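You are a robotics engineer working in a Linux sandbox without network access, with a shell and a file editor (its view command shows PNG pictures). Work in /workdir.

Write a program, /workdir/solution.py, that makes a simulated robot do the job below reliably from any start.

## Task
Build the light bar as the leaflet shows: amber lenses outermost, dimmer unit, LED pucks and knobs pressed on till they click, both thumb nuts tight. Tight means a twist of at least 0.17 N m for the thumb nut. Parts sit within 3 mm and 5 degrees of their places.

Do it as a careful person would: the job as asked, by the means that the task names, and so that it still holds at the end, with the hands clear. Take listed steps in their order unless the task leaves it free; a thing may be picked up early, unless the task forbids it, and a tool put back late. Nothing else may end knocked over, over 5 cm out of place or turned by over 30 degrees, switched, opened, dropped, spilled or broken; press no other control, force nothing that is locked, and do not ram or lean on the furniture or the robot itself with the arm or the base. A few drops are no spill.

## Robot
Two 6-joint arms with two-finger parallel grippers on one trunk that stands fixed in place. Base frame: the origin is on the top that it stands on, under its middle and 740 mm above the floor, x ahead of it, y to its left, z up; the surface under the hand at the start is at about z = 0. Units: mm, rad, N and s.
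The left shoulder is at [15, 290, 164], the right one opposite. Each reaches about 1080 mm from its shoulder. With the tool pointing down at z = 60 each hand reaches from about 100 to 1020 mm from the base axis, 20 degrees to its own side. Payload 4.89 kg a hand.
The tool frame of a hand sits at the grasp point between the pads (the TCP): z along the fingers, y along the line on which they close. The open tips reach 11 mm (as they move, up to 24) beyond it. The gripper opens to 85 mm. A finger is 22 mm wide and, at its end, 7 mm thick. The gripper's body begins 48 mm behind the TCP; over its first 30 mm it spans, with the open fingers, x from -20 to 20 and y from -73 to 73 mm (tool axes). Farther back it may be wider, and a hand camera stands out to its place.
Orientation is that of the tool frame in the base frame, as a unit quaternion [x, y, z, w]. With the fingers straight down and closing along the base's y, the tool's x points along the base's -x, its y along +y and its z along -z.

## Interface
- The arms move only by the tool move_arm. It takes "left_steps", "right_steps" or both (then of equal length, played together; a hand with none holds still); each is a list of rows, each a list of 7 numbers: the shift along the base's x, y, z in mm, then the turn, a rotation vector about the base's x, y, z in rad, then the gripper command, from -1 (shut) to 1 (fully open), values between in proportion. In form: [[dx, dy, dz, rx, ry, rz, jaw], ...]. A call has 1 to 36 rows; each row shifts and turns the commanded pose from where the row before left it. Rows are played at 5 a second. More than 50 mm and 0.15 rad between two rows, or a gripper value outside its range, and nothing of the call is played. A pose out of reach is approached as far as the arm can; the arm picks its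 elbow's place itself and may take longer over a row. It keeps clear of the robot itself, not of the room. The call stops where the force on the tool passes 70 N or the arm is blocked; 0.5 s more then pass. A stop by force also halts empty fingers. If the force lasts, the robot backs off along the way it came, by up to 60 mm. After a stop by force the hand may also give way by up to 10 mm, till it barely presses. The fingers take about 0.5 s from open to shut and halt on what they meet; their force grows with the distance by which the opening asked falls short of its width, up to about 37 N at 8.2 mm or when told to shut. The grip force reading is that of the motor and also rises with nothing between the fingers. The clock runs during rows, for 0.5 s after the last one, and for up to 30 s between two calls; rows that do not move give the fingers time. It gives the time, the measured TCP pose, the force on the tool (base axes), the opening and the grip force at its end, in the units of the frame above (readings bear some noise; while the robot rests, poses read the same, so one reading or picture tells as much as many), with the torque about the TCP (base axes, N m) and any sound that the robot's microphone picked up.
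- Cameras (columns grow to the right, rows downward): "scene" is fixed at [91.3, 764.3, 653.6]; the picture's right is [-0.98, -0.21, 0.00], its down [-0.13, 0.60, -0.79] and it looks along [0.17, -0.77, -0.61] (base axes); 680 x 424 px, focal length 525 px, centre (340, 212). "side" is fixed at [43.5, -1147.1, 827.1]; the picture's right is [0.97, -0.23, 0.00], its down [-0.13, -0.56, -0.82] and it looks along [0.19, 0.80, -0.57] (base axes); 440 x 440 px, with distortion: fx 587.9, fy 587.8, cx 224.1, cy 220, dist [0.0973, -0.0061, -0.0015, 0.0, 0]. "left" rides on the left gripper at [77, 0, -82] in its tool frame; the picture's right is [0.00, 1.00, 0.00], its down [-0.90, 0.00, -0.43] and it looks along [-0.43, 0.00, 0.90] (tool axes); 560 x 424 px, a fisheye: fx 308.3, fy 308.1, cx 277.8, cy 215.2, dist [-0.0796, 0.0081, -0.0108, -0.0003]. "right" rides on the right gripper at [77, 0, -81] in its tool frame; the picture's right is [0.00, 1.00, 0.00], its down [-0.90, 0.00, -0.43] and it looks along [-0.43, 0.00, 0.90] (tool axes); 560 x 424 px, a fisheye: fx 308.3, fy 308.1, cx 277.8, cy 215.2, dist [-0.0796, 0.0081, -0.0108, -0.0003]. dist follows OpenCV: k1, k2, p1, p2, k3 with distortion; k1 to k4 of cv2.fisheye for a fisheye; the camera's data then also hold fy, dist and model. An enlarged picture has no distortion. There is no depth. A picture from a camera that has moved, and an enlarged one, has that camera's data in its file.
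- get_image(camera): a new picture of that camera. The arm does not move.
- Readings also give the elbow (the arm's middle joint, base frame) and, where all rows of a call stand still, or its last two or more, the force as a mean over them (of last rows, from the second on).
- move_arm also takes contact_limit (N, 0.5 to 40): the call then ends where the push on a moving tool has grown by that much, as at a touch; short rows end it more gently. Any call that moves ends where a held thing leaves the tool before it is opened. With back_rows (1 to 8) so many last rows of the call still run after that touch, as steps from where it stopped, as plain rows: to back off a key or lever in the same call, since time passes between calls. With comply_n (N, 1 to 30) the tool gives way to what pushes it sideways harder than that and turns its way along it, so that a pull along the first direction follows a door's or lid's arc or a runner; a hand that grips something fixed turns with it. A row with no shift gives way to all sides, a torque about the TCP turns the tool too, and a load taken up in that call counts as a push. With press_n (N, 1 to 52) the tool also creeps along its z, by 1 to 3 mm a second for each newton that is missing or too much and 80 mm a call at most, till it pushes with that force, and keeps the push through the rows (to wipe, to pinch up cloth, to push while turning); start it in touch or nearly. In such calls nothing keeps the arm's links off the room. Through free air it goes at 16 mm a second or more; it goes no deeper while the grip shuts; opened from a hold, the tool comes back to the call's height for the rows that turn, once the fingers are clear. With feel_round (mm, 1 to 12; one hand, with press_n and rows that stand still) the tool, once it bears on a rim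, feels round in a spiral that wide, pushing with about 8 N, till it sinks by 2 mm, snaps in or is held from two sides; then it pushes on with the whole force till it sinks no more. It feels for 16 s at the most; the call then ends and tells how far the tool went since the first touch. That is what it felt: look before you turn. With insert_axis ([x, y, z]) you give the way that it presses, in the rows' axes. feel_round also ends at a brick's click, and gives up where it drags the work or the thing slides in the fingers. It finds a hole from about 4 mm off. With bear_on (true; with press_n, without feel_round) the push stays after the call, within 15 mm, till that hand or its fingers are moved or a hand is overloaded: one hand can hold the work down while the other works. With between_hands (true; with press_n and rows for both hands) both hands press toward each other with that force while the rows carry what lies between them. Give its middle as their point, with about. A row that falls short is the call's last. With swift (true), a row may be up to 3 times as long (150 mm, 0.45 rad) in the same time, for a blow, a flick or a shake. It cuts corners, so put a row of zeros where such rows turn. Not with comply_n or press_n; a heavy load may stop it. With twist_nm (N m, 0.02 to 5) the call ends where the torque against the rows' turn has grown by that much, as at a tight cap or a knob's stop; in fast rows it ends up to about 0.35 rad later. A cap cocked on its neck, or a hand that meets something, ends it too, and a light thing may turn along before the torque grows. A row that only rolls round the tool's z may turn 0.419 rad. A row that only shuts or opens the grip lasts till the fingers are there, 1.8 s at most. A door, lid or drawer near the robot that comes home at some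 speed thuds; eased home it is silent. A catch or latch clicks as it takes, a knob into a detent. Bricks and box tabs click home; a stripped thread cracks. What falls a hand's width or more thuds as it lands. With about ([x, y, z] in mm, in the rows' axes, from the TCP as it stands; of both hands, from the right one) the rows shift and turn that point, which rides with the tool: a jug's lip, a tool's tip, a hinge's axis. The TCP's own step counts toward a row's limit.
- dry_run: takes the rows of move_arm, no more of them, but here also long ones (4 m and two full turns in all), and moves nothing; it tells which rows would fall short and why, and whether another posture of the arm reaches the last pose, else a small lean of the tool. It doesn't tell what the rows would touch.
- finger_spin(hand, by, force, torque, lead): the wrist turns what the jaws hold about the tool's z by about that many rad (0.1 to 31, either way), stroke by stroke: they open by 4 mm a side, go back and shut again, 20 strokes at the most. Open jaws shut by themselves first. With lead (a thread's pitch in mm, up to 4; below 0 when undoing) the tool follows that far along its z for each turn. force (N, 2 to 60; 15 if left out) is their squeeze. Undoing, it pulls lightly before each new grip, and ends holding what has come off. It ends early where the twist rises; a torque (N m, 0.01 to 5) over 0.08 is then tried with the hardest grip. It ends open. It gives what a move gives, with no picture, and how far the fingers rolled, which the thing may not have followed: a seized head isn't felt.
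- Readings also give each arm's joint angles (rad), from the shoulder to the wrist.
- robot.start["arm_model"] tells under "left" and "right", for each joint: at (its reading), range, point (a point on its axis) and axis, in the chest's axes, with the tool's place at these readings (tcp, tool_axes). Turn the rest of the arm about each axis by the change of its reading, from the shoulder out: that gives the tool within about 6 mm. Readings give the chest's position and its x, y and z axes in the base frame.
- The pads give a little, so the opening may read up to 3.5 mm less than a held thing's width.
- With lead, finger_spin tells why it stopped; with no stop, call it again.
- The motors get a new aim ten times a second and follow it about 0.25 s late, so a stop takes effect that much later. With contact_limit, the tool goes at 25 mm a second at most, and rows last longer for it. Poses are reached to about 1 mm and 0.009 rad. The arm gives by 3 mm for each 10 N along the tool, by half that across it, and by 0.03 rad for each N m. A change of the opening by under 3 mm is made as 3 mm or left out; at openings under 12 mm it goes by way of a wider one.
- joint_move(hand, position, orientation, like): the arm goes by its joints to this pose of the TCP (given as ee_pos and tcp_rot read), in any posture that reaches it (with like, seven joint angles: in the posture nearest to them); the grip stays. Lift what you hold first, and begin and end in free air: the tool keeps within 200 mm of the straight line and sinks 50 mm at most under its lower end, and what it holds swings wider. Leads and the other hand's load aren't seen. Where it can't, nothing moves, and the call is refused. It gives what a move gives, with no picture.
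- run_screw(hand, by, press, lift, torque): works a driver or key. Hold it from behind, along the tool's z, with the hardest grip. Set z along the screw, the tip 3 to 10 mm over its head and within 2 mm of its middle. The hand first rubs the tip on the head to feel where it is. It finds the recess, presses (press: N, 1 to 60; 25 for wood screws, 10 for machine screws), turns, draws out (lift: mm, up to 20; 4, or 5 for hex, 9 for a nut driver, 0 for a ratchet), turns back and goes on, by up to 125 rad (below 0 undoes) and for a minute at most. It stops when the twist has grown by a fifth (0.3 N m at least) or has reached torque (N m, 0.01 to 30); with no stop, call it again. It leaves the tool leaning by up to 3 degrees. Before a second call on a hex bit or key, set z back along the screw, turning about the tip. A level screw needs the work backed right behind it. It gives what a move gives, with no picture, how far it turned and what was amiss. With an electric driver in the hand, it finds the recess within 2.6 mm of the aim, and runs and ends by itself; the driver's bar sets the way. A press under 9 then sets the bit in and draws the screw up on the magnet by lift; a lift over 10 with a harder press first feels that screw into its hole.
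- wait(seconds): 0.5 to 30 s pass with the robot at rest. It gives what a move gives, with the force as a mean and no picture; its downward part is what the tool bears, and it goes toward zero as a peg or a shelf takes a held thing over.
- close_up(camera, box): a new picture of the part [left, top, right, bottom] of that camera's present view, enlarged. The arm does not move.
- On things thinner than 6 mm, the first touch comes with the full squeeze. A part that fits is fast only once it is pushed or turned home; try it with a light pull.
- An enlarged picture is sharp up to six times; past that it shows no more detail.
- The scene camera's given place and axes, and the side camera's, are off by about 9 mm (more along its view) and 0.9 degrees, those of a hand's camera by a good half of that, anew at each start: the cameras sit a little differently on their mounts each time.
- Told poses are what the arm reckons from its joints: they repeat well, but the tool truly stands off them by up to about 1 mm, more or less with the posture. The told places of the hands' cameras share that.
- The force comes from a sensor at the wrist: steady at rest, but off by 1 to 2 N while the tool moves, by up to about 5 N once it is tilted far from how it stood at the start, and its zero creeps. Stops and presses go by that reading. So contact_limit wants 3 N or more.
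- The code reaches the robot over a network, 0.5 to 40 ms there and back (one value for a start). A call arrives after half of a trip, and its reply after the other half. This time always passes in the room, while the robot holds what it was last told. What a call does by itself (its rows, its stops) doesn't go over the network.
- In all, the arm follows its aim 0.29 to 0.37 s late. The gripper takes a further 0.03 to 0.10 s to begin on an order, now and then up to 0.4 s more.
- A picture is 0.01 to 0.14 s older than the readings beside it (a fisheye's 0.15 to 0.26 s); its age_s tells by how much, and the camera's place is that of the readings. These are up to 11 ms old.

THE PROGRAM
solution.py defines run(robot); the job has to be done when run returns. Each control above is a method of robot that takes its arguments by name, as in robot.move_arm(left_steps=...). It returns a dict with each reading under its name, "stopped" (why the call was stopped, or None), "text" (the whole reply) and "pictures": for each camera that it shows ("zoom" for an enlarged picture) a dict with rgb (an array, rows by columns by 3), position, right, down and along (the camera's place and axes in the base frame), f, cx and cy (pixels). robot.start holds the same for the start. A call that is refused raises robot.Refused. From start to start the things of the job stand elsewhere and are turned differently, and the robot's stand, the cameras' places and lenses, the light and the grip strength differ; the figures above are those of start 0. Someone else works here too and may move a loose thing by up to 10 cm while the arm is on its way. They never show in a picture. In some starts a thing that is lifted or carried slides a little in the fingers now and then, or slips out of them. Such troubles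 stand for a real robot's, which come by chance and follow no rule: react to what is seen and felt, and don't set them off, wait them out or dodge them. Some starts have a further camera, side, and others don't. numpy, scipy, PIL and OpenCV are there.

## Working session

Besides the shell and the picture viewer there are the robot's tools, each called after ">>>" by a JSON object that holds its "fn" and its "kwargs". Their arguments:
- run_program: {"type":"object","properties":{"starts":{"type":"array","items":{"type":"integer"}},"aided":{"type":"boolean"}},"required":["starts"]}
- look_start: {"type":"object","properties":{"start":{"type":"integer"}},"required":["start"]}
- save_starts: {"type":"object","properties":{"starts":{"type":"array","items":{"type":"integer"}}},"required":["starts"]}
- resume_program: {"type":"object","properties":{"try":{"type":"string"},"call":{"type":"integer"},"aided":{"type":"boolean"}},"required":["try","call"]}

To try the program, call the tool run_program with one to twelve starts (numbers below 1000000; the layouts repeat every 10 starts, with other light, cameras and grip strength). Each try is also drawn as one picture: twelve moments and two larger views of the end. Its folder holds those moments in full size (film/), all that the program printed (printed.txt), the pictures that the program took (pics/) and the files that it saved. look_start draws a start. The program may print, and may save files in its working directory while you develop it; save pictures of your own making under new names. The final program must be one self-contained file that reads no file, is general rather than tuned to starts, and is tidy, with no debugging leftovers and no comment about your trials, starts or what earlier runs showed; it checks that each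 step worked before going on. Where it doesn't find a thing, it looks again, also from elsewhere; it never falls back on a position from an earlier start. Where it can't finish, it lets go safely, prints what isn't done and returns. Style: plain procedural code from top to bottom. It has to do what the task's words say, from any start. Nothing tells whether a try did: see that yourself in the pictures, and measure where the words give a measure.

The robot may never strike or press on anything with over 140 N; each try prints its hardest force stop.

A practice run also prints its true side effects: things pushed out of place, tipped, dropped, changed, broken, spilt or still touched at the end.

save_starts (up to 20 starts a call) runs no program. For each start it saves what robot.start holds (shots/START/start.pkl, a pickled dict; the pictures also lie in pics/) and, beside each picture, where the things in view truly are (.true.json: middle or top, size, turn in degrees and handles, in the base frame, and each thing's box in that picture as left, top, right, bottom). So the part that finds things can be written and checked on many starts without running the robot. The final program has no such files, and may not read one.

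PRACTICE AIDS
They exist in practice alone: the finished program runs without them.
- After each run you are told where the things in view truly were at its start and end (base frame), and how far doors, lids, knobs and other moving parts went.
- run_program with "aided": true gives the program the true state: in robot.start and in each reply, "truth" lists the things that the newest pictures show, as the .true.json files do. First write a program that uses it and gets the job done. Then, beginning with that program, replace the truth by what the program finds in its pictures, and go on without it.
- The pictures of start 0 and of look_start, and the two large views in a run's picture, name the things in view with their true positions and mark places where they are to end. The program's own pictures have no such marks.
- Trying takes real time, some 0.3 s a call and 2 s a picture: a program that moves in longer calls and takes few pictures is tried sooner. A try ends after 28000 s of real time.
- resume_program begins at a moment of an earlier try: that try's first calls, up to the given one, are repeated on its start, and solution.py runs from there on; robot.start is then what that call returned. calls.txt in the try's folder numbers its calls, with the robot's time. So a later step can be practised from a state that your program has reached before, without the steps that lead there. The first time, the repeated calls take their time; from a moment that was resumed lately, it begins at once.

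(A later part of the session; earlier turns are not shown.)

```bash
cd /workdir && cat p2_vision.py
```

```text
# ---------------------------------------------------------------- measuring in a picture
# A spread tells how far a pose may be off: along, then about, three axes.

STANDING = np.array([10, 10, 0.7, 0.004, 0.004, 0.1])
UNSURE = np.array([10, 10, 10, 0.02, 0.02, 0.1])
ASKEW = np.array([3, 3, 3, 0.1, 0.1, 0.1])
LOOSE_FIT = np.array([1, 1, 0.01, 0.001, 0.001, 0.001])
GRIPPED = np.array([3, 1, 3, 0.005, 0.1, 0.005])


def project(view, points):
    local = (points - view.camera[:3, 3]) @ view.camera[:3, :3]
    return local[:, :2] / np.maximum(local[:, 2:], 1) * view.f + view.centre


def in_picture(view, points):
    pixels = project(view, points)
    return ((pixels > 5) & (pixels < np.array(view.image.shape[1::-1]) - 6)).all(axis=1)


def pixels_per_mm(view, point):
    return view.f / norm(point - view.camera[:3, 3])


def sample(image, pixels):
    pixels = pixels.astype(np.float32)
    return cv2.remap(image, pixels[..., 0], pixels[..., 1], cv2.INTER_CUBIC,
                     borderMode=cv2.BORDER_REPLICATE)


def in_sight(view, points, solids):
    seen = in_picture(view, points)
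    if seen.any():
        rays = view.camera[:3, 3] - points[seen]
        lengths = norm(rays, axis=1, keepdims=True)
        steps = np.minimum(np.arange(2.5, lengths.max(), 3)[:, None, None], lengths - 30) / lengths
        gaps = gap((points[seen] + steps * rays).reshape(-1, 3), solids)
        seen[seen] = gaps.reshape(len(steps), -1).min(axis=0) > 0.8
    return seen


def visible_edges(view, group, others):
    """The edges of a group of things that the view shows: point, outward, tangent, shade."""
    rows = []
    for one in group:
        edges = SHAPES[one.kind].edges
        points = apply(one.pose, edges[:, :3])
        outward = edges[:, 3:6] @ one.pose[:3, :3].T
        facing = ((view.camera[:3, 3] - points) * outward).sum(axis=1) * edges[:, 6] >= 0
        blockers = view.gripper + solids_of(without(group + others, one))
        facing[facing] = in_sight(view, points[facing], blockers)
        rows.append(np.c_[points, outward, np.cross(one.pose[:3, 2], outward), edges[:, 7]][facing])
    return np.vstack(rows)


def match_edges(view, edges, shift, reach):
    """Looks across each edge, by up to reach pixels, for the step in colour that makes it."""
    pixels, outer, ahead = (project(view, apply(shift, edges[:, :3] + 0.01 * offset))
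                            for offset in (0, edges[:, 3:6], edges[:, 6:9]))
    along = (ahead - pixels) / norm(ahead - pixels, axis=1, keepdims=True)
    across = along[:, ::-1] * (1, -1)
    across *= np.where((across * (outer - pixels)).sum(axis=1, keepdims=True) < 0, -1, 1)
    offsets = np.arange(-reach - 1, reach + 1.01, 0.5)
    line = pixels[:, None] + across[:, None] * offsets[:, None]
    profile = np.mean([sample(view.image, line + k * along[:, None]) for k in (-2, -1, 0, 1, 2)], axis=0)
    step = profile[:, 2:] - profile[:, :-2]
    strength = np.where(edges[:, 9:] * step.sum(axis=2) >= 0, norm(step, axis=2), 0)
    before, here, after = strength[:, :-2], strength[:, 1:-1], strength[:, 2:]
    offsets = offsets[2:-2]
    peaks = (here > before) & (here >= after) & (here > view.noise)
    score = peaks * np.sqrt(here) * np.exp(-(offsets / reach) ** 2)
    rows = np.flatnonzero(peaks.any(axis=1))
    best = score[rows].argmax(axis=1)
    a, b, c = before[rows, best], here[rows, best], after[rows, best]
    offset = offsets[best] + 0.25 * (a - c) / (a - 2 * b + c)
    return Record(points=edges[rows, :3], across=across[rows],
                  pixels=pixels[rows] + across[rows] * offset[:, None])


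def misfit(view, match, shift):
    pixels = project(view, apply(shift, match.points))
    return ((pixels - match.pixels) * match.across).sum(axis=1)


def softened(errors):
    """Errors scaled so that stray ones count for little."""
    return np.sign(errors) * np.sqrt(np.log1p(errors ** 2))


def nudge(axes, amounts):
    """The shift of the whole space that moves a frame by amounts along and about its own axes."""
    return axes @ frame(amounts[:3], amounts[3:]) @ inv(axes)


def fit(view, group, others, axes, spread, slack):
    """Shifts a group of things as one, from up to slack mm off, onto its edges in the view.

    The support is the share of its edges that are found there.
    """
    edges = visible_edges(view, group, others)
    if len(edges) < 16:
        return Record(shift=np.eye(4), pose=group[0].pose, support=0.0, count=0)
    if SHAPES[group[0].kind].is_round:
        spread = spread * (1, 1, 1, 1, 1, 0)
    scale = pixels_per_mm(view, edges[:, :3].mean(axis=0))
    finest = max(2.0, 0.4 * scale)
    amounts = np.zeros(6)
    for reach in np.geomspace(max(slack * scale, finest), finest, 4):
        match = match_edges(view, edges, nudge(axes, amounts * spread), reach)
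        amounts = least_squares(
            lambda x: np.r_[softened(misfit(view, match, nudge(axes, x * spread)) * 5 / reach), x],
            amounts, method="lm", max_nfev=80).x
    shift = nudge(axes, amounts * spread)
    support = (np.abs(misfit(view, match, shift)) < 0.45 * finest).sum() / len(edges)
    return Record(shift=shift, pose=shift @ group[0].pose, support=support, count=len(edges))


def candidates(view, kind, pose, reach, swing, count):
    """Likely poses within reach and swing of a pose, by the run of the edges of the top face."""
    model = SHAPES[kind]
    plane = pose @ frame((0, 0, model.face))
    scale = pixels_per_mm(view, plane[:3, 3])
    cell = max(0.4, reach / 220, model.radius / 80, 0.9 / scale)
    span, rim = int(reach / cell), int(model.radius / cell) + 2
    ticks = np.arange(-span - rim, span + rim + 1) * cell
    points = apply(plane, np.stack(np.meshgrid(ticks, ticks, [0]), -1).reshape(-1, 3))
    smooth = cv2.GaussianBlur(view.image, (0, 0), 0.3 * cell * scale)
    flat = sample(smooth, project(view, points).reshape(len(ticks), len(ticks), 2))
    gx, gy = (cv2.Sobel(cv2.GaussianBlur(flat, (0, 0), 0.8), -1, 1 - k, k) / 8 for k in (0, 1))
    field = np.dstack([(gx * gx - gy * gy).sum(axis=2), (2 * gx * gy).sum(axis=2)])
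    field /= (gx * gx + gy * gy).sum(axis=2, keepdims=True) + view.noise ** 2
    field *= in_picture(view, points).reshape(len(ticks), len(ticks), 1)
    edges = model.edges[np.abs(model.edges[:, 2] - model.face) < 4.5]
    turns = int(0 if model.is_round else swing * model.radius / (2.5 * cell))
    best = np.zeros((2 * span + 1, 2 * span + 1), np.float32)
    best_yaw = np.zeros_like(best)
    for yaw in np.arange(-turns, turns + 1) * swing / max(turns, 1):
        template = np.zeros((2 * rim + 1, 2 * rim + 1, 2), np.float32)
        columns, rows = np.rint(apply(upright((0, 0, 0), yaw), edges[:, :3])[:, :2] / cell + rim).astype(int).T
        doubled = 2 * (np.arctan2(edges[:, 4], edges[:, 3]) + yaw)
        np.add.at(template, (rows, columns), np.c_[np.cos(doubled), np.sin(doubled)] / len(edges))
        score = cv2.matchTemplate(field, template, cv2.TM_CCORR)
        best_yaw[score > best] = yaw
        best = np.maximum(best, score)
    poses = []
    while len(poses) < count and best.max() > 0.15:
        row, column = np.unravel_index(best.argmax(), best.shape)
        poses.append(pose @ upright(((column - span) * cell, (row - span) * cell, 0), best_yaw[row, column]))
        cv2.circle(best, (int(column), int(row)), int(6 / cell), 0, -1)
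    return poses, cell


def has_colours(view, part):
    for radius, z, (low, high) in SHAPES[part.kind].tints:
        points = apply(part.pose, np.array(circle(radius, z))[:, :3])
        points = points[in_sight(view, points, view.gripper)]
        if len(points):
            colour = np.median(sample(view.image, project(view, points)[None])[0], axis=0) + 1
            shares = colour[1:] / colour[0]
            if (shares < low).any() or (shares > high).any():
                return False
    return True


def shifted(things, shift):
    return [thing(one.kind, shift @ one.pose) for one in things]


def locate(view, group, others, reach, swing, spread=STANDING, count=2, pivot=np.eye(4)):
    """Where the view shows a group of things, sought by the first of them; the best fit first."""
    lead = group[0]
    poses, cell = candidates(view, lead.kind, lead.pose, reach, swing, count)
    found = []
    for pose in poses:
        moved = shifted(group, pose @ inv(lead.pose))
        if has_colours(view, moved[0]):
            result = fit(view, moved, others, pose @ pivot, spread, 2 * cell + 0.4 * spread[2])
            if result.support > 0.6:
                found.append(result)
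    return sorted(found, key=lambda result: -result.support * result.count)


def find_trays(views):
    """The blue trays that the views show, as solids."""
    cell = 2.0
    xs, ys = np.arange(0, 600, cell), np.arange(-700, 700, cell)
    points = np.stack(np.meshgrid(xs, ys, [TRAY_RIM]), -1).reshape(-1, 3)
    is_blue = np.zeros((len(ys), len(xs)), np.uint8)
    for view in views:
        red, green, blue = sample(view.image, project(view, points).reshape(*is_blue.shape, 2)).transpose(2, 0, 1)
        is_blue |= (blue > 2 * red) & (blue > 1.4 * green) & in_picture(view, points).reshape(is_blue.shape)
    is_blue = cv2.morphologyEx(is_blue, cv2.MORPH_OPEN, np.ones((3, 3), np.uint8))
    trays = []
    for outline in cv2.findContours(is_blue, cv2.RETR_EXTERNAL, cv2.CHAIN_APPROX_SIMPLE)[0]:
        middle, sides, angle = cv2.minAreaRect(outline)
        a, b = np.array(sides) * cell / 2
        if min(a, b) > 100:
            place = (*(np.array(middle) * cell + (xs[0], ys[0])), TRAY_RIM / 2)
            trays.append((upright(place, angle * DEGREE), (a, b, TRAY_RIM / 2)))
    return trays


def walls_of(trays):
    walls = []
    for pose, (a, b, height) in trays:
        for sign in (1, -1):
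            walls += [(pose @ frame((sign * (a - 4), 0, 0)), (4, b, height)),
                      (pose @ frame((0, sign * (b - 4), 0)), (a, 4, height))]
    return walls
```

```bash
cd /workdir && cat p3_motion.py
```

```text
# ---------------------------------------------------------------- moving

def note(job, reply):
    job.reply = reply
    job.clicked |= "snap" in reply["text"] or "click" in reply["text"]


def tool_pose(job, hand):
    return frame(job.reply[f"{hand}_ee_pos"], Rotation.from_quat(job.reply[f"{hand}_tcp_rot"]).as_rotvec())


def opening(job, hand):
    return job.reply[f"{hand}_gripper_width"]


def is_at(job, hand, goal, tolerance):
    return norm(change_between(tool_pose(job, hand), goal) * (1, 1, 1, 80, 80, 80)) < tolerance


def rows_through(job, hand, poses, step, turn_step):
    start = job.aim[hand] if is_at(job, hand, job.aim[hand], 2) else tool_pose(job, hand)
    rows = []
    for pose in poses:
        change = change_between(start, pose)
        count = int(max(norm(change[:3]) / step, norm(change[3:]) / turn_step)) + 1
        rows += [(change / count).tolist() + [job.jaw[hand]]] * count
        start = pose
    return rows


def play(job, hand, rows, **options):
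    """Plays rows; True if nothing stopped them."""
    for first in range(0, len(rows), 36):
        note(job, job.robot.move_arm(**{f"{hand}_steps": rows[first:first + 36]}, **options))
        if job.reply["stopped"]:
            return False
    return True


def move(job, hand, poses, step=30.0, **options):
    """Moves through poses. The joints go in small steps, so the aim is averaged with the reading."""
    done = play(job, hand, rows_through(job, hand, poses, step, 0.12), **options)
    error = 0.3 * change_between(poses[-1], tool_pose(job, hand))
    job.aim[hand] = frame(turn=error[3:]) @ poses[-1]
    job.aim[hand][:3, 3] = poses[-1][:3, 3] + error[:3]
    return done


def stand_still(job, hand, count, **options):
    return play(job, hand, [[0.0] * 6 + [job.jaw[hand]]] * count, **options)


def set_jaw(job, hand, width):
    """Sets the opening for the moves to come."""
    job.jaw[hand] = float(np.clip(2 * width / OPEN - 1, -1, 1))


def open_to(job, hand, width):
    set_jaw(job, hand, width)
    stand_still(job, hand, 3)
    return opening(job, hand)


def bearing(job, hand, pose):
    """The direction from the arm's foot to a pose."""
    x, y = pose[:2, 3] - job.foot[hand]
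    return np.arctan2(y, x)


def arc_to(job, hand, goal):
    """Poses on the way round the arm's foot, with the wrist turning inside its range."""
    ends = (tool_pose(job, hand), goal)
    polar = np.array([(norm(end[:2, 3] - job.foot[hand]), bearing(job, hand, end), end[2, 3],
                       wrapped(yaw_of(end) - bearing(job, hand, end))) for end in ends])
    swing = polar[1, 1] + polar[1, 3] - polar[0, 1] - polar[0, 3]
    lean = turn_of(upright((0, 0, 0), -swing) @ goal @ inv(ends[0]))
    poses = []
    for share in np.linspace(0, 1, 7)[1:]:
        radius, angle, z, _ = polar[0] + share * (polar[1] - polar[0])
        pose = upright((0, 0, 0), share * swing) @ frame(turn=share * lean) @ ends[0]
        pose[:3, 3] = (*(job.foot[hand] + radius * np.array([np.cos(angle), np.sin(angle)])), z)
        poses.append(pose)
    return poses


def travel(job, hand, goal):
    return move(job, hand, arc_to(job, hand, goal)) and is_at(job, hand, goal, 5)


def can_reach(job, hand, above, goal):
    """Whether the arm gets to a goal by way of a pose above it, with a little to spare."""
    inward = upright((0, 0, 0), bearing(job, hand, goal))[:3, 0] * -5
    poses = arc_to(job, hand, above) + [goal, frame(inward) @ goal]
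    reply = job.robot.dry_run(**{f"{hand}_steps": rows_through(job, hand, poses, 1000, 3)})
    return "would fall short" not in reply["text"]


def held_things(job):
    if not job.held:
        return []
    return [thing(job.held.kind, tool_pose(job, job.held.hand) @ job.held.grip)]


def still_holds(job):
    """Whether the part is still between the fingers; forgets it if not."""
    if job.held and opening(job, job.held.hand) < 0.5 * SHAPES[job.held.kind].width:
        job.held = None
    return job.held is not None


def rise(job, hand):
    """Lifts the fingertips, and what they hold, above everything on the table."""
    tool = tool_pose(job, hand)
    lowest = tool[2, 3] - 28
    if job.held and job.held.hand == hand:
        lowest = held_things(job)[0].pose[2, 3]
    if lowest < CARRY_HEIGHT - 3:
        move(job, hand, [raised(tool, by) for by in (2, 6, 14, max(CARRY_HEIGHT - lowest, 14))], 20)


def side_of(hand):
    return 1 if hand == "left" else -1


def park(job, hand):
    goal = pointing_down((340, 400 * side_of(hand), 340), 0, 10 * DEGREE)
    if not is_at(job, hand, goal, 10):
        rise(job, hand)
        travel(job, hand, goal)


def make_room(job, hand):
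    park(job, HANDS[hand == "left"])


def obstacles(job):
    return POST + walls_of(job.trays) + solids_of(job.bar + job.loose)


def roomiest(job, hand, options, width, point):
    """Of pairs of a tool pose and a cost, the roomy, cheap and reachable pose for work at a point."""
    solids = [solid for solid in obstacles(job) if 1.5 < gap(point[None], [solid])[0] < 200]
    ranked = []
    for tool, cost in options:
        room = gap(points_on(gripper_solids(tool, width)), solids).min()
        twist = abs(wrapped(yaw_of(tool) - bearing(job, hand, tool) + 0.25 * side_of(hand)))
        if room > 1.5 and twist < 2.6:
            ranked.append((cost + twist + 0.5 * max(0, 8 - room), tool))
    for _, tool in sorted(ranked, key=lambda entry: entry[0])[:12]:
        if can_reach(job, hand, raised(tool, CARRY_HEIGHT - point[2]), tool):
            return tool
    return None


# ---------------------------------------------------------------- looking

def camera_pose(picture):
    axes = np.c_[picture["right"], picture["down"], picture["along"]]
    return frame(picture["position"], Rotation.from_matrix(axes).as_rotvec())


def take_view(job, hand, point, radius):
    """An enlarged picture of what lies within radius of a point."""
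    note(job, job.robot.wait(seconds=0.5))
    optics = job.robot.start["pictures"][hand]
    tool = tool_pose(job, hand)
    x, y, z = apply(inv(tool @ job.camera_in_tool[hand] @ job.mount[hand]), point)
    off_axis = np.arctan2(np.hypot(x, y), z)
    bent = off_axis * (1 + optics["dist"][0] * off_axis ** 2)
    middle = np.array([x, y]) / max(np.hypot(x, y), 1e-6) * bent * optics["f"]
    half = np.clip(optics["f"] * np.arctan(radius / norm((x, y, z))), 47, 170)
    size = np.array(optics["rgb"].shape[1::-1])
    middle = np.clip(middle + (optics["cx"], optics["cy"]), half, size - half)
    box = [int(value) for value in (*(middle - half), *(middle + half))]
    picture = job.robot.close_up(camera=hand, box=box)["pictures"]["zoom"]
    image = cv2.GaussianBlur(picture["rgb"].astype(np.float32), (0, 0), 0.8)
    return Record(image=image, camera=camera_pose(picture) @ job.mount[hand], f=picture["f"],
                  centre=np.array([picture["cx"], picture["cy"]]) - 0.5,
                  noise=1 + 2 * np.median(norm(np.diff(image, axis=1), axis=2)),
                  gripper=gripper_solids(tool, opening(job, hand)))


def view_from(job, hand, point, yaw, lean, distance, radius):
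    """Aims the hand's camera at a point and takes a view."""
    camera = pointing_down((0, 0, 0), yaw, lean) @ job.camera_in_tool[hand]
    travel(job, hand, pointing_down(point - distance * camera[:3, 2] - camera[:3, 3], yaw, lean))
    return take_view(job, hand, point, radius)


def overview(job, hand, x, y):
    """A wide view of the table round a spot."""
    make_room(job, hand)
    rise(job, hand)
    if not job.held:
        set_jaw(job, hand, OPEN)
    travel(job, hand, pointing_down((x + 70, y, 350), 0, 10 * DEGREE))
    return take_view(job, hand, (x, y, 0), 240)


def find_bar(job, hands):
    """Seeks the bar, as far as it is built, in wide views; True if it is found."""
    lead = next((one for one in job.bar if one.kind == "cover"), job.bar[0])
    for x, y in ((290, 60), (290, 230), (290, -230), (400, 0)):
        for hand in hands:
            view = overview(job, hand, x, y * side_of(hand))
            guess = upright((x, y * side_of(hand), 0), yaw_of(lead.pose)) @ inv(job.bar[0].pose)
            group = shifted([lead] + without(job.bar, lead), guess)
            for result in locate(view, group, held_things(job), 260, np.pi / 2, UNSURE):
                pose = upright((*result.pose[:2, 3], lead.pose[2, 3]), yaw_of(result.pose))
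                job.bar = shifted(job.bar, pose @ inv(lead.pose))
                return True
    return False


def calibrate(job, hand):
    """Finds how the camera sits on its mount, from views of the heat sink from several sides."""
    make_room(job, hand)
    sink = job.bar[0]
    sightings = []
    for twist, lean in ((0, 35), (70, 0), (0, 0), (-70, 0), (-70, 30)):
        yaw = bearing(job, hand, sink.pose) - twist * DEGREE * side_of(hand)
        view = view_from(job, hand, apply(sink.pose, (0, 0, PLATE)), yaw, lean * DEGREE, 250, 120)
        for result in locate(view, [sink], [], 30, 0.06, UNSURE)[:1]:
            sightings.append((view.camera, inv(view.camera) @ result.pose))

    def poses(x):
        return sink.pose @ upright(x[:3], x[3] / 100), frame(x[4:7], x[7:] / 100)

    def errors(x):
        pose, mount = poses(x)
        return np.ravel([change_between(pose, camera @ mount @ seen) / np.repeat((0.4, 0.003), 3)
                         for camera, seen in sightings])

    if len(sightings) < 4:
        return False
    spread = (10, 10, 0.5, 10, 6, 6, 6, 0.6, 0.6, 0.6)
    x = least_squares(lambda x: np.r_[errors(x), x / spread], np.zeros(10), loss="soft_l1").x
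    if np.median(np.abs(errors(x))) > 2:
        return False
    pose, mount = poses(x)
    job.bar = shifted(job.bar, raised(pose, -pose[2, 3]) @ inv(sink.pose))
    job.mount[hand] = job.mount[hand] @ mount
    return True


def floor_at(job, place):
    in_tray = gap(np.array([[*place[:2], TRAY_FLOOR]]), job.trays)[0] < 0
    return TRAY_FLOOR if in_tray else 0.0


def survey(job):
    """Lists the trays and the loose parts anew, from wide views of the whole bench."""
    spots = [(hand, y * side_of(hand)) for hand in HANDS for y in (400, 130)]
    views = [overview(job, hand, 300, y) for hand, y in spots]
    job.trays = find_trays(views)
    found = []
    for view, (_, y) in zip(views, spots):
        for kind in sorted({step.kind for step in job.steps}):
            guess = thing(kind, upright((300, y, 0 if kind == "cover" else TRAY_FLOOR), np.pi / 2))
            results = locate(view, [guess], job.bar, 240, np.pi / 2, count=10 if SHAPES[kind].is_round else 2)
            found += [(result.support * result.count, kind, result.pose) for result in results]
    job.loose = []
    for _, kind, pose in sorted(found, key=lambda entry: -entry[0]):
        place = np.array([*pose[:2, 3], floor_at(job, pose[:3, 3])])
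        if gap(raised(pose, 5)[None, :3, 3], solids_of(job.bar + job.loose))[0] > 5:
            job.loose.append(thing(kind, upright(place, yaw_of(pose))))


def look_at_bar(job, hand, point):
    """Measures anew where the bar stands; gives the view, or None if the bar isn't there."""
    view = take_view(job, hand, point, 85)
    bar = shifted(job.bar, frame((0, 0, -job.bar[0].pose[2, 3])))
    others = job.loose + held_things(job)
    for slack in (2.5, 6):
        result = fit(view, bar, others, upright(point), STANDING, slack)
        place = apply(result.shift, point)
        if result.support > 0.6 and abs(place[2] - point[2]) < 3:
            job.bar = shifted(bar, upright(place, yaw_of(result.shift)) @ frame(-point))
            return view
    return None


def look_at_part(job, hand, part):
    """Measures anew where a loose part stands; False if it isn't there."""
    model = SHAPES[part.kind]
    view = take_view(job, hand, apply(part.pose, (0, 0, model.face)), min(model.radius + 20, 110))
    others = without(job.bar + job.loose, part)
    found = locate(view, [part], others, 8, 0.1) or locate(view, [part], others, 8, 0.1, ASKEW)
    if found:
        part.pose = upright(found[0].pose[:3, 3], yaw_of(found[0].pose))
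    return bool(found)


def look_at_held(job):
    """Measures anew how the part sits in the fingers; False if it isn't seen there."""
    held = job.held
    model = SHAPES[held.kind]
    if held.kind == "cover":
        middle, radius = apply(tool_pose(job, held.hand), (60, 0, -5)), 80
    else:
        middle = apply(held_things(job)[0].pose, (0, 0, model.face / 2))
        radius = np.hypot(model.radius, model.face / 2) + 8
    view = take_view(job, held.hand, middle, radius)
    tool, part = tool_pose(job, held.hand), held_things(job)[0]
    pivot = upright((0, 0, model.tips + 7), yaw_of(inv(part.pose) @ tool))
    results = [fit(view, [part], [], part.pose @ pivot, GRIPPED, 1.5)]
    if results[0].support < 0.85:
        for tilt in np.arange(-24, 25, 12) * DEGREE:
            turned = shifted([part], nudge(part.pose @ pivot, np.array([0, 0, 0, 0, tilt, 0])))
            results += locate(view, turned, [], 10, 0, GRIPPED, 1, pivot)
    best = max(results, key=lambda result: result.support)
    if best.support > 0.6:
        held.grip = inv(tool) @ best.pose
    return best.support > 0.6
```

```bash
cd /workdir && cat p4_task.py; cat dev.py; cat summ.py; cat show.py; cat tlib.py
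```

```text
# ---------------------------------------------------------------- planning

def bearer_of(job, step):
    """The thing on the bar that takes a step's part."""
    place = apply(job.bar[0].pose, (step.x, 0, step.z))
    return min((one for one in job.bar if one.kind == step.on), key=lambda one: norm(one.pose[:3, 3] - place))


def seat_of(job, step):
    seat = job.bar[0].pose @ frame((step.x, 0, step.z))
    if step.on != "heat sink":
        seat[:2, 3] = bearer_of(job, step).pose[:2, 3]
    return seat


def placing_pose(seat, spin, grip):
    return seat @ upright((0, 0, 0), spin) @ inv(grip)


def plan_placing(job, hand, kind, grip, seat):
    """The turn of a gripped part on a seat that leaves the gripper most room, or None."""
    spins = np.arange(0, 360, 15 if SHAPES[kind].is_round else 180) * DEGREE
    options = [(placing_pose(seat, spin, grip), 0) for spin in spins]
    tool = roomiest(job, hand, options, SHAPES[kind].width + 12, seat[:3, 3])
    return None if tool is None else yaw_of(inv(seat) @ tool @ grip)


def suits(kind, grip):
    """A nut has to sit on the axis about which the wrist turns it."""
    return kind != "thumb nut" or (np.pi - tilt_of(grip) < 3 * DEGREE and norm(grip[:2, 3]) < 1.8)


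def grip_width(part, tool):
    lengthwise = part.kind == "dimmer unit" and abs(part.pose[:3, 0] @ tool[:3, 1]) > 0.7
    return 50.0 if lengthwise else SHAPES[part.kind].width


def grasp_pose(part, turn, lean):
    """The tool pose that sets the lowest corner of the fingertips at the part's gripping height."""
    tool = pointing_down(part.pose[:3, 3] + (0, 0, SHAPES[part.kind].tips + 14), yaw_of(part.pose) + turn, lean)
    depth = (14 - 11 * np.sin(lean)) / np.cos(lean)
    return tool @ frame((0, 0, depth - tip_reach(grip_width(part, tool))))


def plan_grasp(job, part, step):
    """The most upright grasp from which a part can be fitted, else any: hand, turn and lean."""
    turns = np.arange(0, 360, 15 if SHAPES[part.kind].is_round else 180 if part.kind == "cover" else 90)
    fallback = None
    for hand in sorted(HANDS, key=lambda hand: -side_of(hand) * part.pose[1, 3]):
        make_room(job, hand)
        rise(job, hand)
        for lean in np.arange(0, 46, 7.5) * DEGREE:
            tools = [grasp_pose(part, turn * DEGREE, lean) for turn in turns]
            options = [(tool, 3 * sum(norm(apply(tool, (0, 20, 0)) - spot) < 12 for spot in job.misses))
                       for tool in tools]
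            width = max(grip_width(part, tool) for tool in tools) + 12
            tool = roomiest(job, hand, options, width, part.pose[:3, 3])
            if tool is None:
                continue
            plan = (hand, yaw_of(tool) - yaw_of(part.pose), lean)
            grip = inv(tool) @ part.pose
            if suits(part.kind, grip) and plan_placing(job, hand, part.kind, grip, seat_of(job, step)) is not None:
                return plan
            fallback = fallback or plan
            if part.kind == "thumb nut":
                break
    return fallback


# ---------------------------------------------------------------- handling a part

def pick(job, part, step):
    """Takes a loose part up to the carrying height; True if it is in the hand."""
    plan = plan_grasp(job, part, step)
    if plan is None:
        return False
    hand, turn, lean = plan
    make_room(job, hand)
    goal = grasp_pose(part, turn, lean)
    width = grip_width(part, goal)
    clear = SHAPES[part.kind].face - SHAPES[part.kind].tips + 10
    set_jaw(job, hand, width + 12)
    if (travel(job, hand, raised(goal, max(CARRY_HEIGHT - part.pose[2, 3], clear)))
            and move(job, hand, [raised(goal, clear)], 5, contact_limit=6) and look_at_part(job, hand, part)):
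        goal = grasp_pose(part, turn, lean)
        if not move(job, hand, [raised(goal, clear - 4), goal], 2.5, contact_limit=4):
            job.misses += list(apply(goal, [(0, 20, 0), (0, -20, 0)]))
        elif abs(open_to(job, hand, 0) - width + 1.5) < 3.5:
            job.loose = without(job.loose, part)
            job.held = Record(kind=part.kind, hand=hand, grip=inv(tool_pose(job, hand)) @ part.pose, came_from=part.pose)
            rise(job, hand)
            return still_holds(job)
        open_to(job, hand, width + 12)
    rise(job, hand)
    return False


def let_go(job):
    hand = job.held.hand
    open_to(job, hand, opening(job, hand) + 12)
    job.held = None
    rise(job, hand)


def free_spots(job):
    """Places where the held part can stand, those that both hands reach first."""
    if not SHAPES[job.held.kind].is_round and job.held.came_from[2, 3] < PLATE / 2:
        return [job.held.came_from]
    places = np.stack(np.meshgrid(np.arange(240, 430, 10), np.arange(-450, 451, 10), [8]), -1).reshape(-1, 3)
    places = places[gap(places, obstacles(job)) > SHAPES[job.held.kind].radius + 20]
    places = sorted(places, key=lambda place: norm(place[:2] - (380, 0)))[:60:10]
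    return [upright((x, y, floor_at(job, (x, y))), np.pi / 2) for x, y, _ in places]


def set_down(job):
    """Stands the held part on a free spot, to be taken anew."""
    hand, kind = job.held.hand, job.held.kind
    rise(job, hand)
    look_at_held(job)
    for spot in free_spots(job):
        spin = plan_placing(job, hand, kind, job.held.grip, spot)
        if spin is not None:
            goal = placing_pose(spot, spin, job.held.grip)
            if travel(job, hand, raised(goal, CARRY_HEIGHT - spot[2, 3])):
                move(job, hand, [raised(goal, 8)], 5, contact_limit=6)
                move(job, hand, [raised(goal, -6)], 1.0, contact_limit=4)
                job.loose.insert(0, thing(kind, spot @ upright((0, 0, 0), spin)))
                let_go(job)
                return


def hover_by_seat(job, step):
    """Brings the held part next to its seat and measures the seat; gives the part's turn on it."""
    held = job.held
    for _ in range(3):
        seat = seat_of(job, step)
        spin = plan_placing(job, held.hand, step.kind, held.grip, seat)
        if spin is None:
            return None
        above = raised(placing_pose(seat, spin, held.grip), CARRY_HEIGHT - seat[2, 3])
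        aside = seat[:3, 1] * np.sign(seat[0, 1]) * 100 if step.kind == "cover" else above[:3, 0] * (-25, -25, 0)
        travel(job, held.hand, frame(aside) @ above)
        if not still_holds(job):
            return None
        view = look_at_bar(job, held.hand, seat[:3, 3])
        if view:
            bearer = bearer_of(job, step)
            if step.on != "heat sink":
                others = without(job.bar, bearer) + held_things(job)
                result = fit(view, [bearer], others, bearer.pose, LOOSE_FIT, 1.2)
                if result.support > 0.6:
                    bearer.pose[:2, 3] = result.pose[:2, 3]
            return spin
        find_bar(job, [held.hand])
    return None


def lower_onto_seat(job, step):
    """Sets the held part into its seat; True if it went in as deep as it should."""
    held = job.held
    hand = held.hand
    for offset in ((0, 0), (0, 0), (0.9, 0), (-0.9, 0), (0, 0.9), (0, -0.9)):
        spin = hover_by_seat(job, step) if suits(step.kind, held.grip) else None
        if spin is None:
            return False
        seat = seat_of(job, step) @ frame((*offset, 0))
        move(job, hand, [raised(placing_pose(seat, spin, held.grip), CARRY_HEIGHT - seat[2, 3])])
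        move(job, hand, [raised(placing_pose(seat, spin, held.grip), step.entry + 8)], 5, contact_limit=6)
        if not (still_holds(job) and look_at_held(job) and suits(step.kind, held.grip)):
            return False
        goal = placing_pose(seat, spin, held.grip)
        move(job, hand, [raised(goal, step.entry + 3)], 3, contact_limit=6)
        move(job, hand, [raised(goal, -6)], 1.0, contact_limit=step.push)
        if not still_holds(job):
            return False
        if tool_pose(job, hand)[2, 3] - goal[2, 3] < step.rest:
            return True
        rise(job, hand)
    return False


def tighten(job):
    """Screws the held nut down; True once the twist has twice risen to the torque asked."""
    stops = 0
    for _ in range(7):
        note(job, job.robot.finger_spin(hand=job.held.hand, by=31, force=20, torque=NUT_TORQUE, lead=1.0))
        stops += "rose to the torque asked" in job.reply["text"]
        if stops == 2:
            return True
    return False


def press_home(job, hand, step):
    """Pushes a part straight down with the fingertips; True once it has clicked."""
    seat = seat_of(job, step)
    width = 14 if step.kind == "dimmer unit" else 0
    top = apply(seat, (0, 0, SHAPES[step.kind].face + 2 + tip_reach(width)))
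    options = [(pointing_down(top, yaw_of(seat) + turn), 0) for turn in (0, np.pi)]
    for hand in (hand, HANDS[hand == "left"]):
        make_room(job, hand)
        goal = roomiest(job, hand, options, width, seat[:3, 3])
        if goal is not None:
            break
    else:
        return False
    set_jaw(job, hand, width)
    if not travel(job, hand, raised(goal, max(CARRY_HEIGHT + 28 - goal[2, 3], 15))):
        return False
    for force in (34, 48):
        if not job.clicked:
            move(job, hand, [raised(goal, 6)], 5, contact_limit=6)
            move(job, hand, [raised(goal, -5)], 1.0, contact_limit=4)
            stand_still(job, hand, 12, press_n=force)
            move(job, hand, [raised(tool_pose(job, hand), 0.35 * force + 6)], 5)
    rise(job, hand)
    return job.clicked


def inspect(job, hand, step):
    """Looks at a step's seat; gives the part that is seen there, or None, and whether it sits well."""
    height = step.rest / 2 if step.clicks and not job.clicked else 0
    job.bar.append(thing(step.kind, raised(seat_of(job, step), height)))
    view = look_at_bar(job, hand, apply(job.bar[-1].pose, (0, 0, SHAPES[step.kind].face / 2)))
    part = job.bar.pop()
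    if not view:
        return None, False
    others = job.bar if step.kind != "cover" else []
    result = fit(view, [part], others, part.pose, ASKEW, 2.0)
    if result.support < 0.6 or not has_colours(view, thing(step.kind, result.pose)):
        return None, False
    points = visible_edges(view, [part], others)[:, :3]
    strays = norm(project(view, apply(result.shift, points)) - project(view, points), axis=1)
    return thing(step.kind, result.pose), strays.max() < 2.0 * pixels_per_mm(view, part.pose[:3, 3])


# ---------------------------------------------------------------- the job

def add_to_bar(job, step):
    job.bar.append(thing(step.kind, seat_of(job, step)))
    if step.kind == "dimmer unit":
        job.bar += [thing("peg", job.bar[0].pose @ frame((x, 0, SHAFT_TOP))) for x in SHAFTS]


def install(job, step):
    """Fits one part; True once it is seen in its seat, and has clicked or is tight where it must."""
    for _ in range(7):
        job.clicked = False
        parts = [part for part in job.loose if part.kind == step.kind]
        if job.held or not parts or not pick(job, parts[0], step):
            survey(job)
            continue
        hand = job.held.hand
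        if lower_onto_seat(job, step):
            if step.kind == "thumb nut" and not tighten(job):
                let_go(job)
                return False
            let_go(job)
        elif still_holds(job):
            set_down(job)
            continue
        rise(job, hand)
        part, sits_well = inspect(job, hand, step)
        if sits_well and (not step.clicks or press_home(job, hand, step)):
            add_to_bar(job, step)
            return True
        if part:
            job.loose.insert(0, thing(part.kind, upright(part.pose[:3, 3], yaw_of(part.pose))))
        else:
            survey(job)
    return False


def leaflet_steps():
    """Each part in the leaflet's order: what takes it, its places along the bar, its height,
    how far above that it begins to go in and may come to rest, and whether it clicks."""
    table = [("dimmer unit", "heat sink", (0.0,), PLATE, 5, 4.5, True),
             ("LED puck", "heat sink", RINGS, PLATE, 4, 3.5, True),
             ("reflector cup", "heat sink", RINGS, PLATE, 5, 1.8, False),
             ("amber lens", "reflector cup", RINGS[::3], PLATE + 28.5, 6, 2.5, False),
             ("opal lens", "reflector cup", RINGS[1:3], PLATE + 28.5, 6, 2.5, False),
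             ("spacer sleeve", "peg", STUDS, PLATE, 55, 4, False),
             ("cover", "heat sink", (0.0,), PLATE, 12, 4, False),
             ("thumb nut", "peg", STUDS, PLATE + 46, 9, 8, False),
             ("knob", "peg", SHAFTS, PLATE + 47, 9, 5, True)]
    return [Record(kind=kind, on=on, x=x, z=z, entry=entry, rest=rest, clicks=clicks, push=10)
            for kind, on, places, z, entry, rest, clicks in table for x in places]


def new_job(robot):
    start = robot.start
    job = Record(robot=robot, reply=start, steps=leaflet_steps(), loose=[], trays=[], misses=[],
                 held=None, clicked=False, jaw={}, aim={}, foot={}, mount={}, camera_in_tool={})
    bare_sink = [thing("heat sink", np.eye(4))] + [thing("peg", frame((x, 0, STUD_TOP))) for x in STUDS]
    job.bar = shifted(bare_sink, upright((0, 0, 0), np.pi / 2))
    for hand in HANDS:
        job.jaw[hand] = 1.0
        job.aim[hand] = tool_pose(job, hand)
        job.foot[hand] = np.array(start["arm_model"][hand]["point"][0][:2]) + start["chest position"][:2]
        job.mount[hand] = np.eye(4)
        job.camera_in_tool[hand] = inv(tool_pose(job, hand)) @ camera_pose(start["pictures"][hand])
    return job


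def build(job):
    """Works through the leaflet, taking each step off the list when it is done."""
    for hand in HANDS:
        park(job, hand)
    if not find_bar(job, HANDS):
        print("The heat sink was not found.")
        return
    for hand in HANDS:
        if not (calibrate(job, hand) or find_bar(job, HANDS) and calibrate(job, hand)):
            print(f"The {hand} camera could not be calibrated.")
            return
    survey(job)
    while job.steps and install(job, job.steps[0]):
        job.steps.pop(0)


def run(robot):
    job = new_job(robot)
    try:
        build(job)
    except robot.Refused as refusal:
        print("A call was refused:", refusal)
    if still_holds(job):
        set_down(job)
    for hand in HANDS:
        park(job, hand)
    if job.steps:
        print("Not done:", ", ".join(step.kind for step in job.steps))
    else:
        print("The light bar is built.")




# ======== development harness ========
import pickle as _pk, time as _t, traceback as _tb, re as _re
np.set_printoptions(precision=2, suppress=True, linewidth=220)
_D = Record(views=[], n=0, depth=0, job=None, fits=[], dry=0)
def _p6(T): return np.r_[T[:3, 3], yaw_of(T) / DEGREE, tilt_of(T) / DEGREE].round(2).tolist()
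def _fmt(a):
    if isinstance(a, np.ndarray) and a.shape == (4, 4): return str(_p6(a))
    if isinstance(a, np.ndarray): return str(a.round(2).tolist()) if a.size < 8 else '..'
    if isinstance(a, Record):
        if hasattr(a, 'image'): return 'v%d' % a.id
        if hasattr(a, 'robot'): return ''
        if hasattr(a, 'entry'): return f'{a.kind}@{a.x}'
        if hasattr(a, 'pose') and hasattr(a, 'kind'): return f'{a.kind}{_p6(a.pose)}'
        return 'R'
    if isinstance(a, (list, tuple)): return '(' + ','.join(_fmt(x) for x in a[:4]) + ')'
    if isinstance(a, (float, np.floating)): return '%.2f' % a
    return str(a)
def _log(*a): print('  ' * _D.depth + ' '.join(str(x) for x in a), flush=True)
class _Proxy:
    def __init__(s, r): s.r = r; s.start = r.start; s.Refused = r.Refused
    def __getattr__(s, name):
        f = getattr(s.r, name)
        def g(**kw):
            r = f(**kw); _D.n += 1
            if name == 'close_up': _D.pic = r['pictures']['zoom']; return r
            if name == 'dry_run': _D.dry += 1; _D.lastdry = r['text']; return r
            if name == 'finger_spin' and not hasattr(_D, 'keys'): _D.keys = 1; _log([k for k in r if not _re.match('left|right', k)])
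            extra = [l.replace('the force on the tool changed by as much as was asked', 'contact').split('; the commanded pose now')[0] for l in r['text'].split('\n') if not _re.match(r'(time|left_|right_|chest|head pan|left joints|right joints)', l)]
            h = kw.get('hand') or ('left' if 'left_steps' in kw else 'right' if 'right_steps' in kw else None)
            if h and (_VERBOSE or extra or name != 'move_arm'):
                o = {k: v for k, v in kw.items() if not k.endswith('_steps') and k != 'hand'}
                _log(f'#{_D.n} t{r["time"]}', name[:4], h[0], len(kw.get(h + '_steps', [])), o or '', r[h + '_ee_pos'], 'F', r[h + '_contact_force'], 'T', r[h + '_ft_torque'], 'w', r[h + '_gripper_width'], '|'.join(extra)[:330])
            elif extra: _log(f'#{_D.n}', name, '|'.join(extra))
            return r
        return g
def _wrap(name):
    f = globals().get(name)
    if f is None: return
    def g(*a, **k):
        _log('>', name, *[_fmt(x) for x in a], f'#{_D.n}', 'real%d' % (_t.time() - _D.t0)); _D.depth += 1
        try: r = f(*a, **k)
        finally: _D.depth -= 1
        j = _D.job
        more = ''
        if name == 'calibrate': more = (j.mount[a[1]][:3, 3], turn_of(j.mount[a[1]]) * 1000, _p6(j.bar[0].pose))
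        if name == 'survey': more = [(t.kind[:5], t.pose[:3, 3].round(1).tolist()) for t in j.loose]
        if name == 'look_at_held' and j.held: more = (j.held.grip[:3, 3], np.degrees(np.arcsin(j.held.grip[:2, 2])))
        if name == 'look_at_bar': more = _p6(j.bar[0].pose)
        if name == 'survey': more = (more, [(_p6(p), np.round(s_).tolist()) for p, s_ in j.trays])
        _log('<', name, _fmt(r), more)
        return r
    globals()[name] = g
_take_view, _fit, _new_job, _run = take_view, fit, new_job, run
def take_view(job, hand, *a):
    v = _take_view(job, hand, *a); v.id = len(_D.views)
    d = dict(vars(v)); del d['image']; d['png'] = cv2.imencode('.jpg', _D.pic['rgb'][..., ::-1], [cv2.IMWRITE_JPEG_QUALITY, 97])[1]; d['hand'] = hand; d['call'] = _D.n; d['tool'] = tool_pose(job, hand)
    d['bar'] = [(t.kind, t.pose.copy()) for t in job.bar]; d['loose'] = [(t.kind, t.pose.copy()) for t in job.loose]; d['held'] = job.held and (job.held.kind, job.held.grip.copy())
    import sys; d['by'] = sys._getframe(1).f_code.co_name
    _D.views.append(d); return v
_match_edges = match_edges
def match_edges(*a):
    _D.match = _match_edges(*a); return _D.match
def fit(view, group, others, axes, spread, slack):
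    r = _fit(view, group, others, axes, spread, slack); m = getattr(_D, 'match', None)
    if r.count:
        d = inv(axes) @ r.shift @ axes
        _D.fits.append((view.id, [(t.kind, r.shift @ t.pose) for t in group], r.support, r.count, project(view, apply(r.shift, m.points)), m.pixels))
        if _D.views[view.id]['by'] != 'overview': _log('fit v%d' % view.id, group[0].kind, len(group), 'sup %.2f/%d' % (r.support, r.count), d[:3, 3], turn_of(d) / DEGREE, 'res %.2f' % np.median(abs(misfit(view, m, r.shift))) if len(m.points) else '')
    elif _D.views[view.id]['by'] != 'overview': _log('fit v%d' % view.id, group[0].kind, 'None')
    return r
_move = move
def move(job, hand, poses, step=30.0, **o):
    r = _move(job, hand, poses, step, **o)
    if step <= 3 and o:
        c = change_between(poses[-1], tool_pose(job, hand))
        _log('err', 'done' if r else 'STOP', c[:3], c[3:] * 1000, 'F', job.reply[hand + '_contact_force'])
    return r
def new_job(robot):
    _D.job = _new_job(robot); return _D.job
for _n in _TRACE.split(): _wrap(_n)
def run(robot):
    t = _D.t0 = _t.time()
    try: _run(_Proxy(robot))
    except Exception: _tb.print_exc(file=__import__('sys').stdout)
    _pk.dump((_D.views, _D.fits), open('views.pkl', 'wb'))
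    print('END calls', _D.n, 'dry', _D.dry, 'views', len(_D.views), 'real', round(_t.time() - t), 'bar', len(_D.job.bar))
import sys,re,glob
# one line per install; anomalies listed
for d in sorted(glob.glob(f'runs/{int(sys.argv[1]):03d}_*')):
    if len(sys.argv)>3 and not d.endswith('start'+sys.argv[3]): continue
    full=len(sys.argv)>2 and sys.argv[2]=='f'
    L=open(d+'/printed.txt').read().split('\n'); print('==',d,[l for l in L if l.startswith(('END','Not done','The ','A call','Trace'))])
    cur=None;out=[]
    def flush():
        if cur and (full or cur['odd']): print(' ',cur['name'][:22].ljust(22),' '.join(cur['s']))
    for l in L:
        t=l.strip()
        if t.startswith('< calibrate') and full: print(' ',t[:150])
        if t.startswith('> install'): flush(); cur=dict(name=t[11:].split(' #')[0],s=['#'+t.split('#')[1].split()[0]],odd=False); last=None
        if not cur: continue
        s=cur['s']
        if t.startswith('< plan_grasp'):
            m=re.search(r'\((\w+),(-?[\d.]+),([\d.]+)',t)
            s.append(f'{m[1][0].upper()}{round(float(m[3])*57.3)}' if m else 'NOPLAN'); cur['odd']|=not m
        m=re.match(r'fit v(\d+) (.*?) (\d+) sup ([\d.]+)/(\d+) \[(.*?)\] \[(.*?)\]',t)
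        if m: last=m
        if t.startswith('< look_at_held'):
            x=[float(a) for a in last[6].split()]; r=[float(a) for a in last[7].split()]
            big=abs(x[0])>1.5 or abs(x[2])>1.5 or abs(r[1])>2 or float(last[4])<.75 or 'False' in t
            s.append(f'held[v{last[1]} {last[4]} x{x[0]:.1f} z{x[2]:.1f} r{r[1]:.1f}]'+('!' if big else '')); cur['odd']|=big
        if t.startswith('< look_at_bar'):
            s.append(f'bar{last[4]}' + ('NONE' if 'None' in t else '')); cur['odd']|='None' in t or float(last[4])<.68
        if t.startswith('< hover_by_seat') and last[3]=='1' and last[2]!='heat sink':
            s.append(f'{last[2][:3]}[{last[4]} {" ".join("%.1f"%float(a) for a in last[6].split()[:2])}]')
        if t.startswith('err'): err=t
        if t.startswith('< lower_onto_seat'):
            try:
                z=float(re.search(r'\[(.*?)\]',err)[1].split()[2])-6; s.append(f'h={z:.1f}')
            except Exception: pass
            if 'False' in t: s.append('LOWERFAIL'); cur['odd']=True
        if t.startswith('> hover_by_seat'):
            cur['n']=cur.get('n',0)+1
            if cur['n']>1:
                cur['odd']=True
                try: s.append('RETRY(h=%.1f)'%(float(re.search(r'\[(.*?)\]',err)[1].split()[2])-6))
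                except Exception: s.append('RETRY')
        if t.startswith('< inspect'):
            s.append(f'insp[v{last[1]} {last[4]} {" ".join("%.1f"%float(a) for a in last[6].split())}]'+('' if 'True' in t else 'BAD')); cur['odd']|='True' not in t
        if t.startswith('< look_at_part False'): s.append('GONE'); cur['odd']=True
        if t.startswith('< pick False'): s.append('PICKFAIL'); cur['odd']=True
        if t.startswith('> survey'): s.append('SURVEY'); cur['odd']=True
        if t.startswith('> set_down'): s.append('SETDOWN'); cur['odd']=True
        if t.startswith('> find_bar'): s.append('FINDBAR'); cur['odd']=True
        if t.startswith('< install False') or t.startswith('< press_home False') or t.startswith('< tighten False'): s.append(t[2:].upper()); cur['odd']=True
        m=re.search(r'fingers rolled: ([-\d.]+)',t)
        if m: s.append('r%.1f'%float(m[1]))
        m=re.search(r'heard: ([^|]*)',t)
        if m: s.append('~'+m[1].strip()); cur['odd']|=m[1].strip()!='snap'
        m=re.search(r'stopped[^|]*',t)
        if m and t.startswith('#') and 'contact' not in m[0] and 'torque asked' not in m[0]: s.append('{'+t.split()[0]+' '+m[0][:90]+'}'); cur['odd']=True
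    flush()
import sys,pickle,glob,cv2,numpy as np
from mont import mont
import os
d=glob.glob(f"runs/{int(sys.argv[1].split(":")[0]):03d}_start"+(sys.argv[1].split(":")+["*"])[1])[0]
V,F=pickle.load(open(d+'/views.pkl','rb'))
idx=[i for i in eval(sys.argv[2]) if i<len(V)]; cols=int(sys.argv[3]) if len(sys.argv)>3 else 4; size=int(sys.argv[4]) if len(sys.argv)>4 else 480
ims=[]
for i in idx:
    im=cv2.imdecode(V[i]['png'],1)
    if len(sys.argv)<=5:
      for vid,g,sup,n,a,b in F:
        if vid==i and (sup>0.6 or V[i]['by']!='overview'):
            for p,q in zip(a,b):
                ok=np.hypot(*(p-q))<2.5
                cv2.circle(im,tuple(int(round(x*16)) for x in p),22,(0,255,0) if ok else (0,0,255),-1,cv2.LINE_AA,4)
    ims.append(im)
mont(ims,cols,'v/a.png',size,[f"{i} {V[i]['by']}" for i in idx])
import pickle,time,glob
exec(open('/workdir/p1_shapes.py').read()+open('/workdir/p2_vision.py').read())
from mont import mont
np.set_printoptions(precision=2,suppress=True,linewidth=200)
def load(n):
    V,F=pickle.load(open(glob.glob(f'/workdir/runs/{n:03d}_*')[0]+'/views.pkl','rb'))
    return V,F
def mk(d):
    v=Record(**d); v.image=cv2.GaussianBlur(cv2.imdecode(d['png'],1)[...,::-1].astype(np.float32),(0,0),0.8)
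    v.bar=[Record(kind=k,pose=p) for k,p in d['bar']]; v.loose=[Record(kind=k,pose=p) for k,p in d['loose']]
    return v

def load(n,s='*'):
    return pickle.load(open(glob.glob(f'/workdir/runs/{n:03d}_start{s}')[0]+'/views.pkl','rb'))
```

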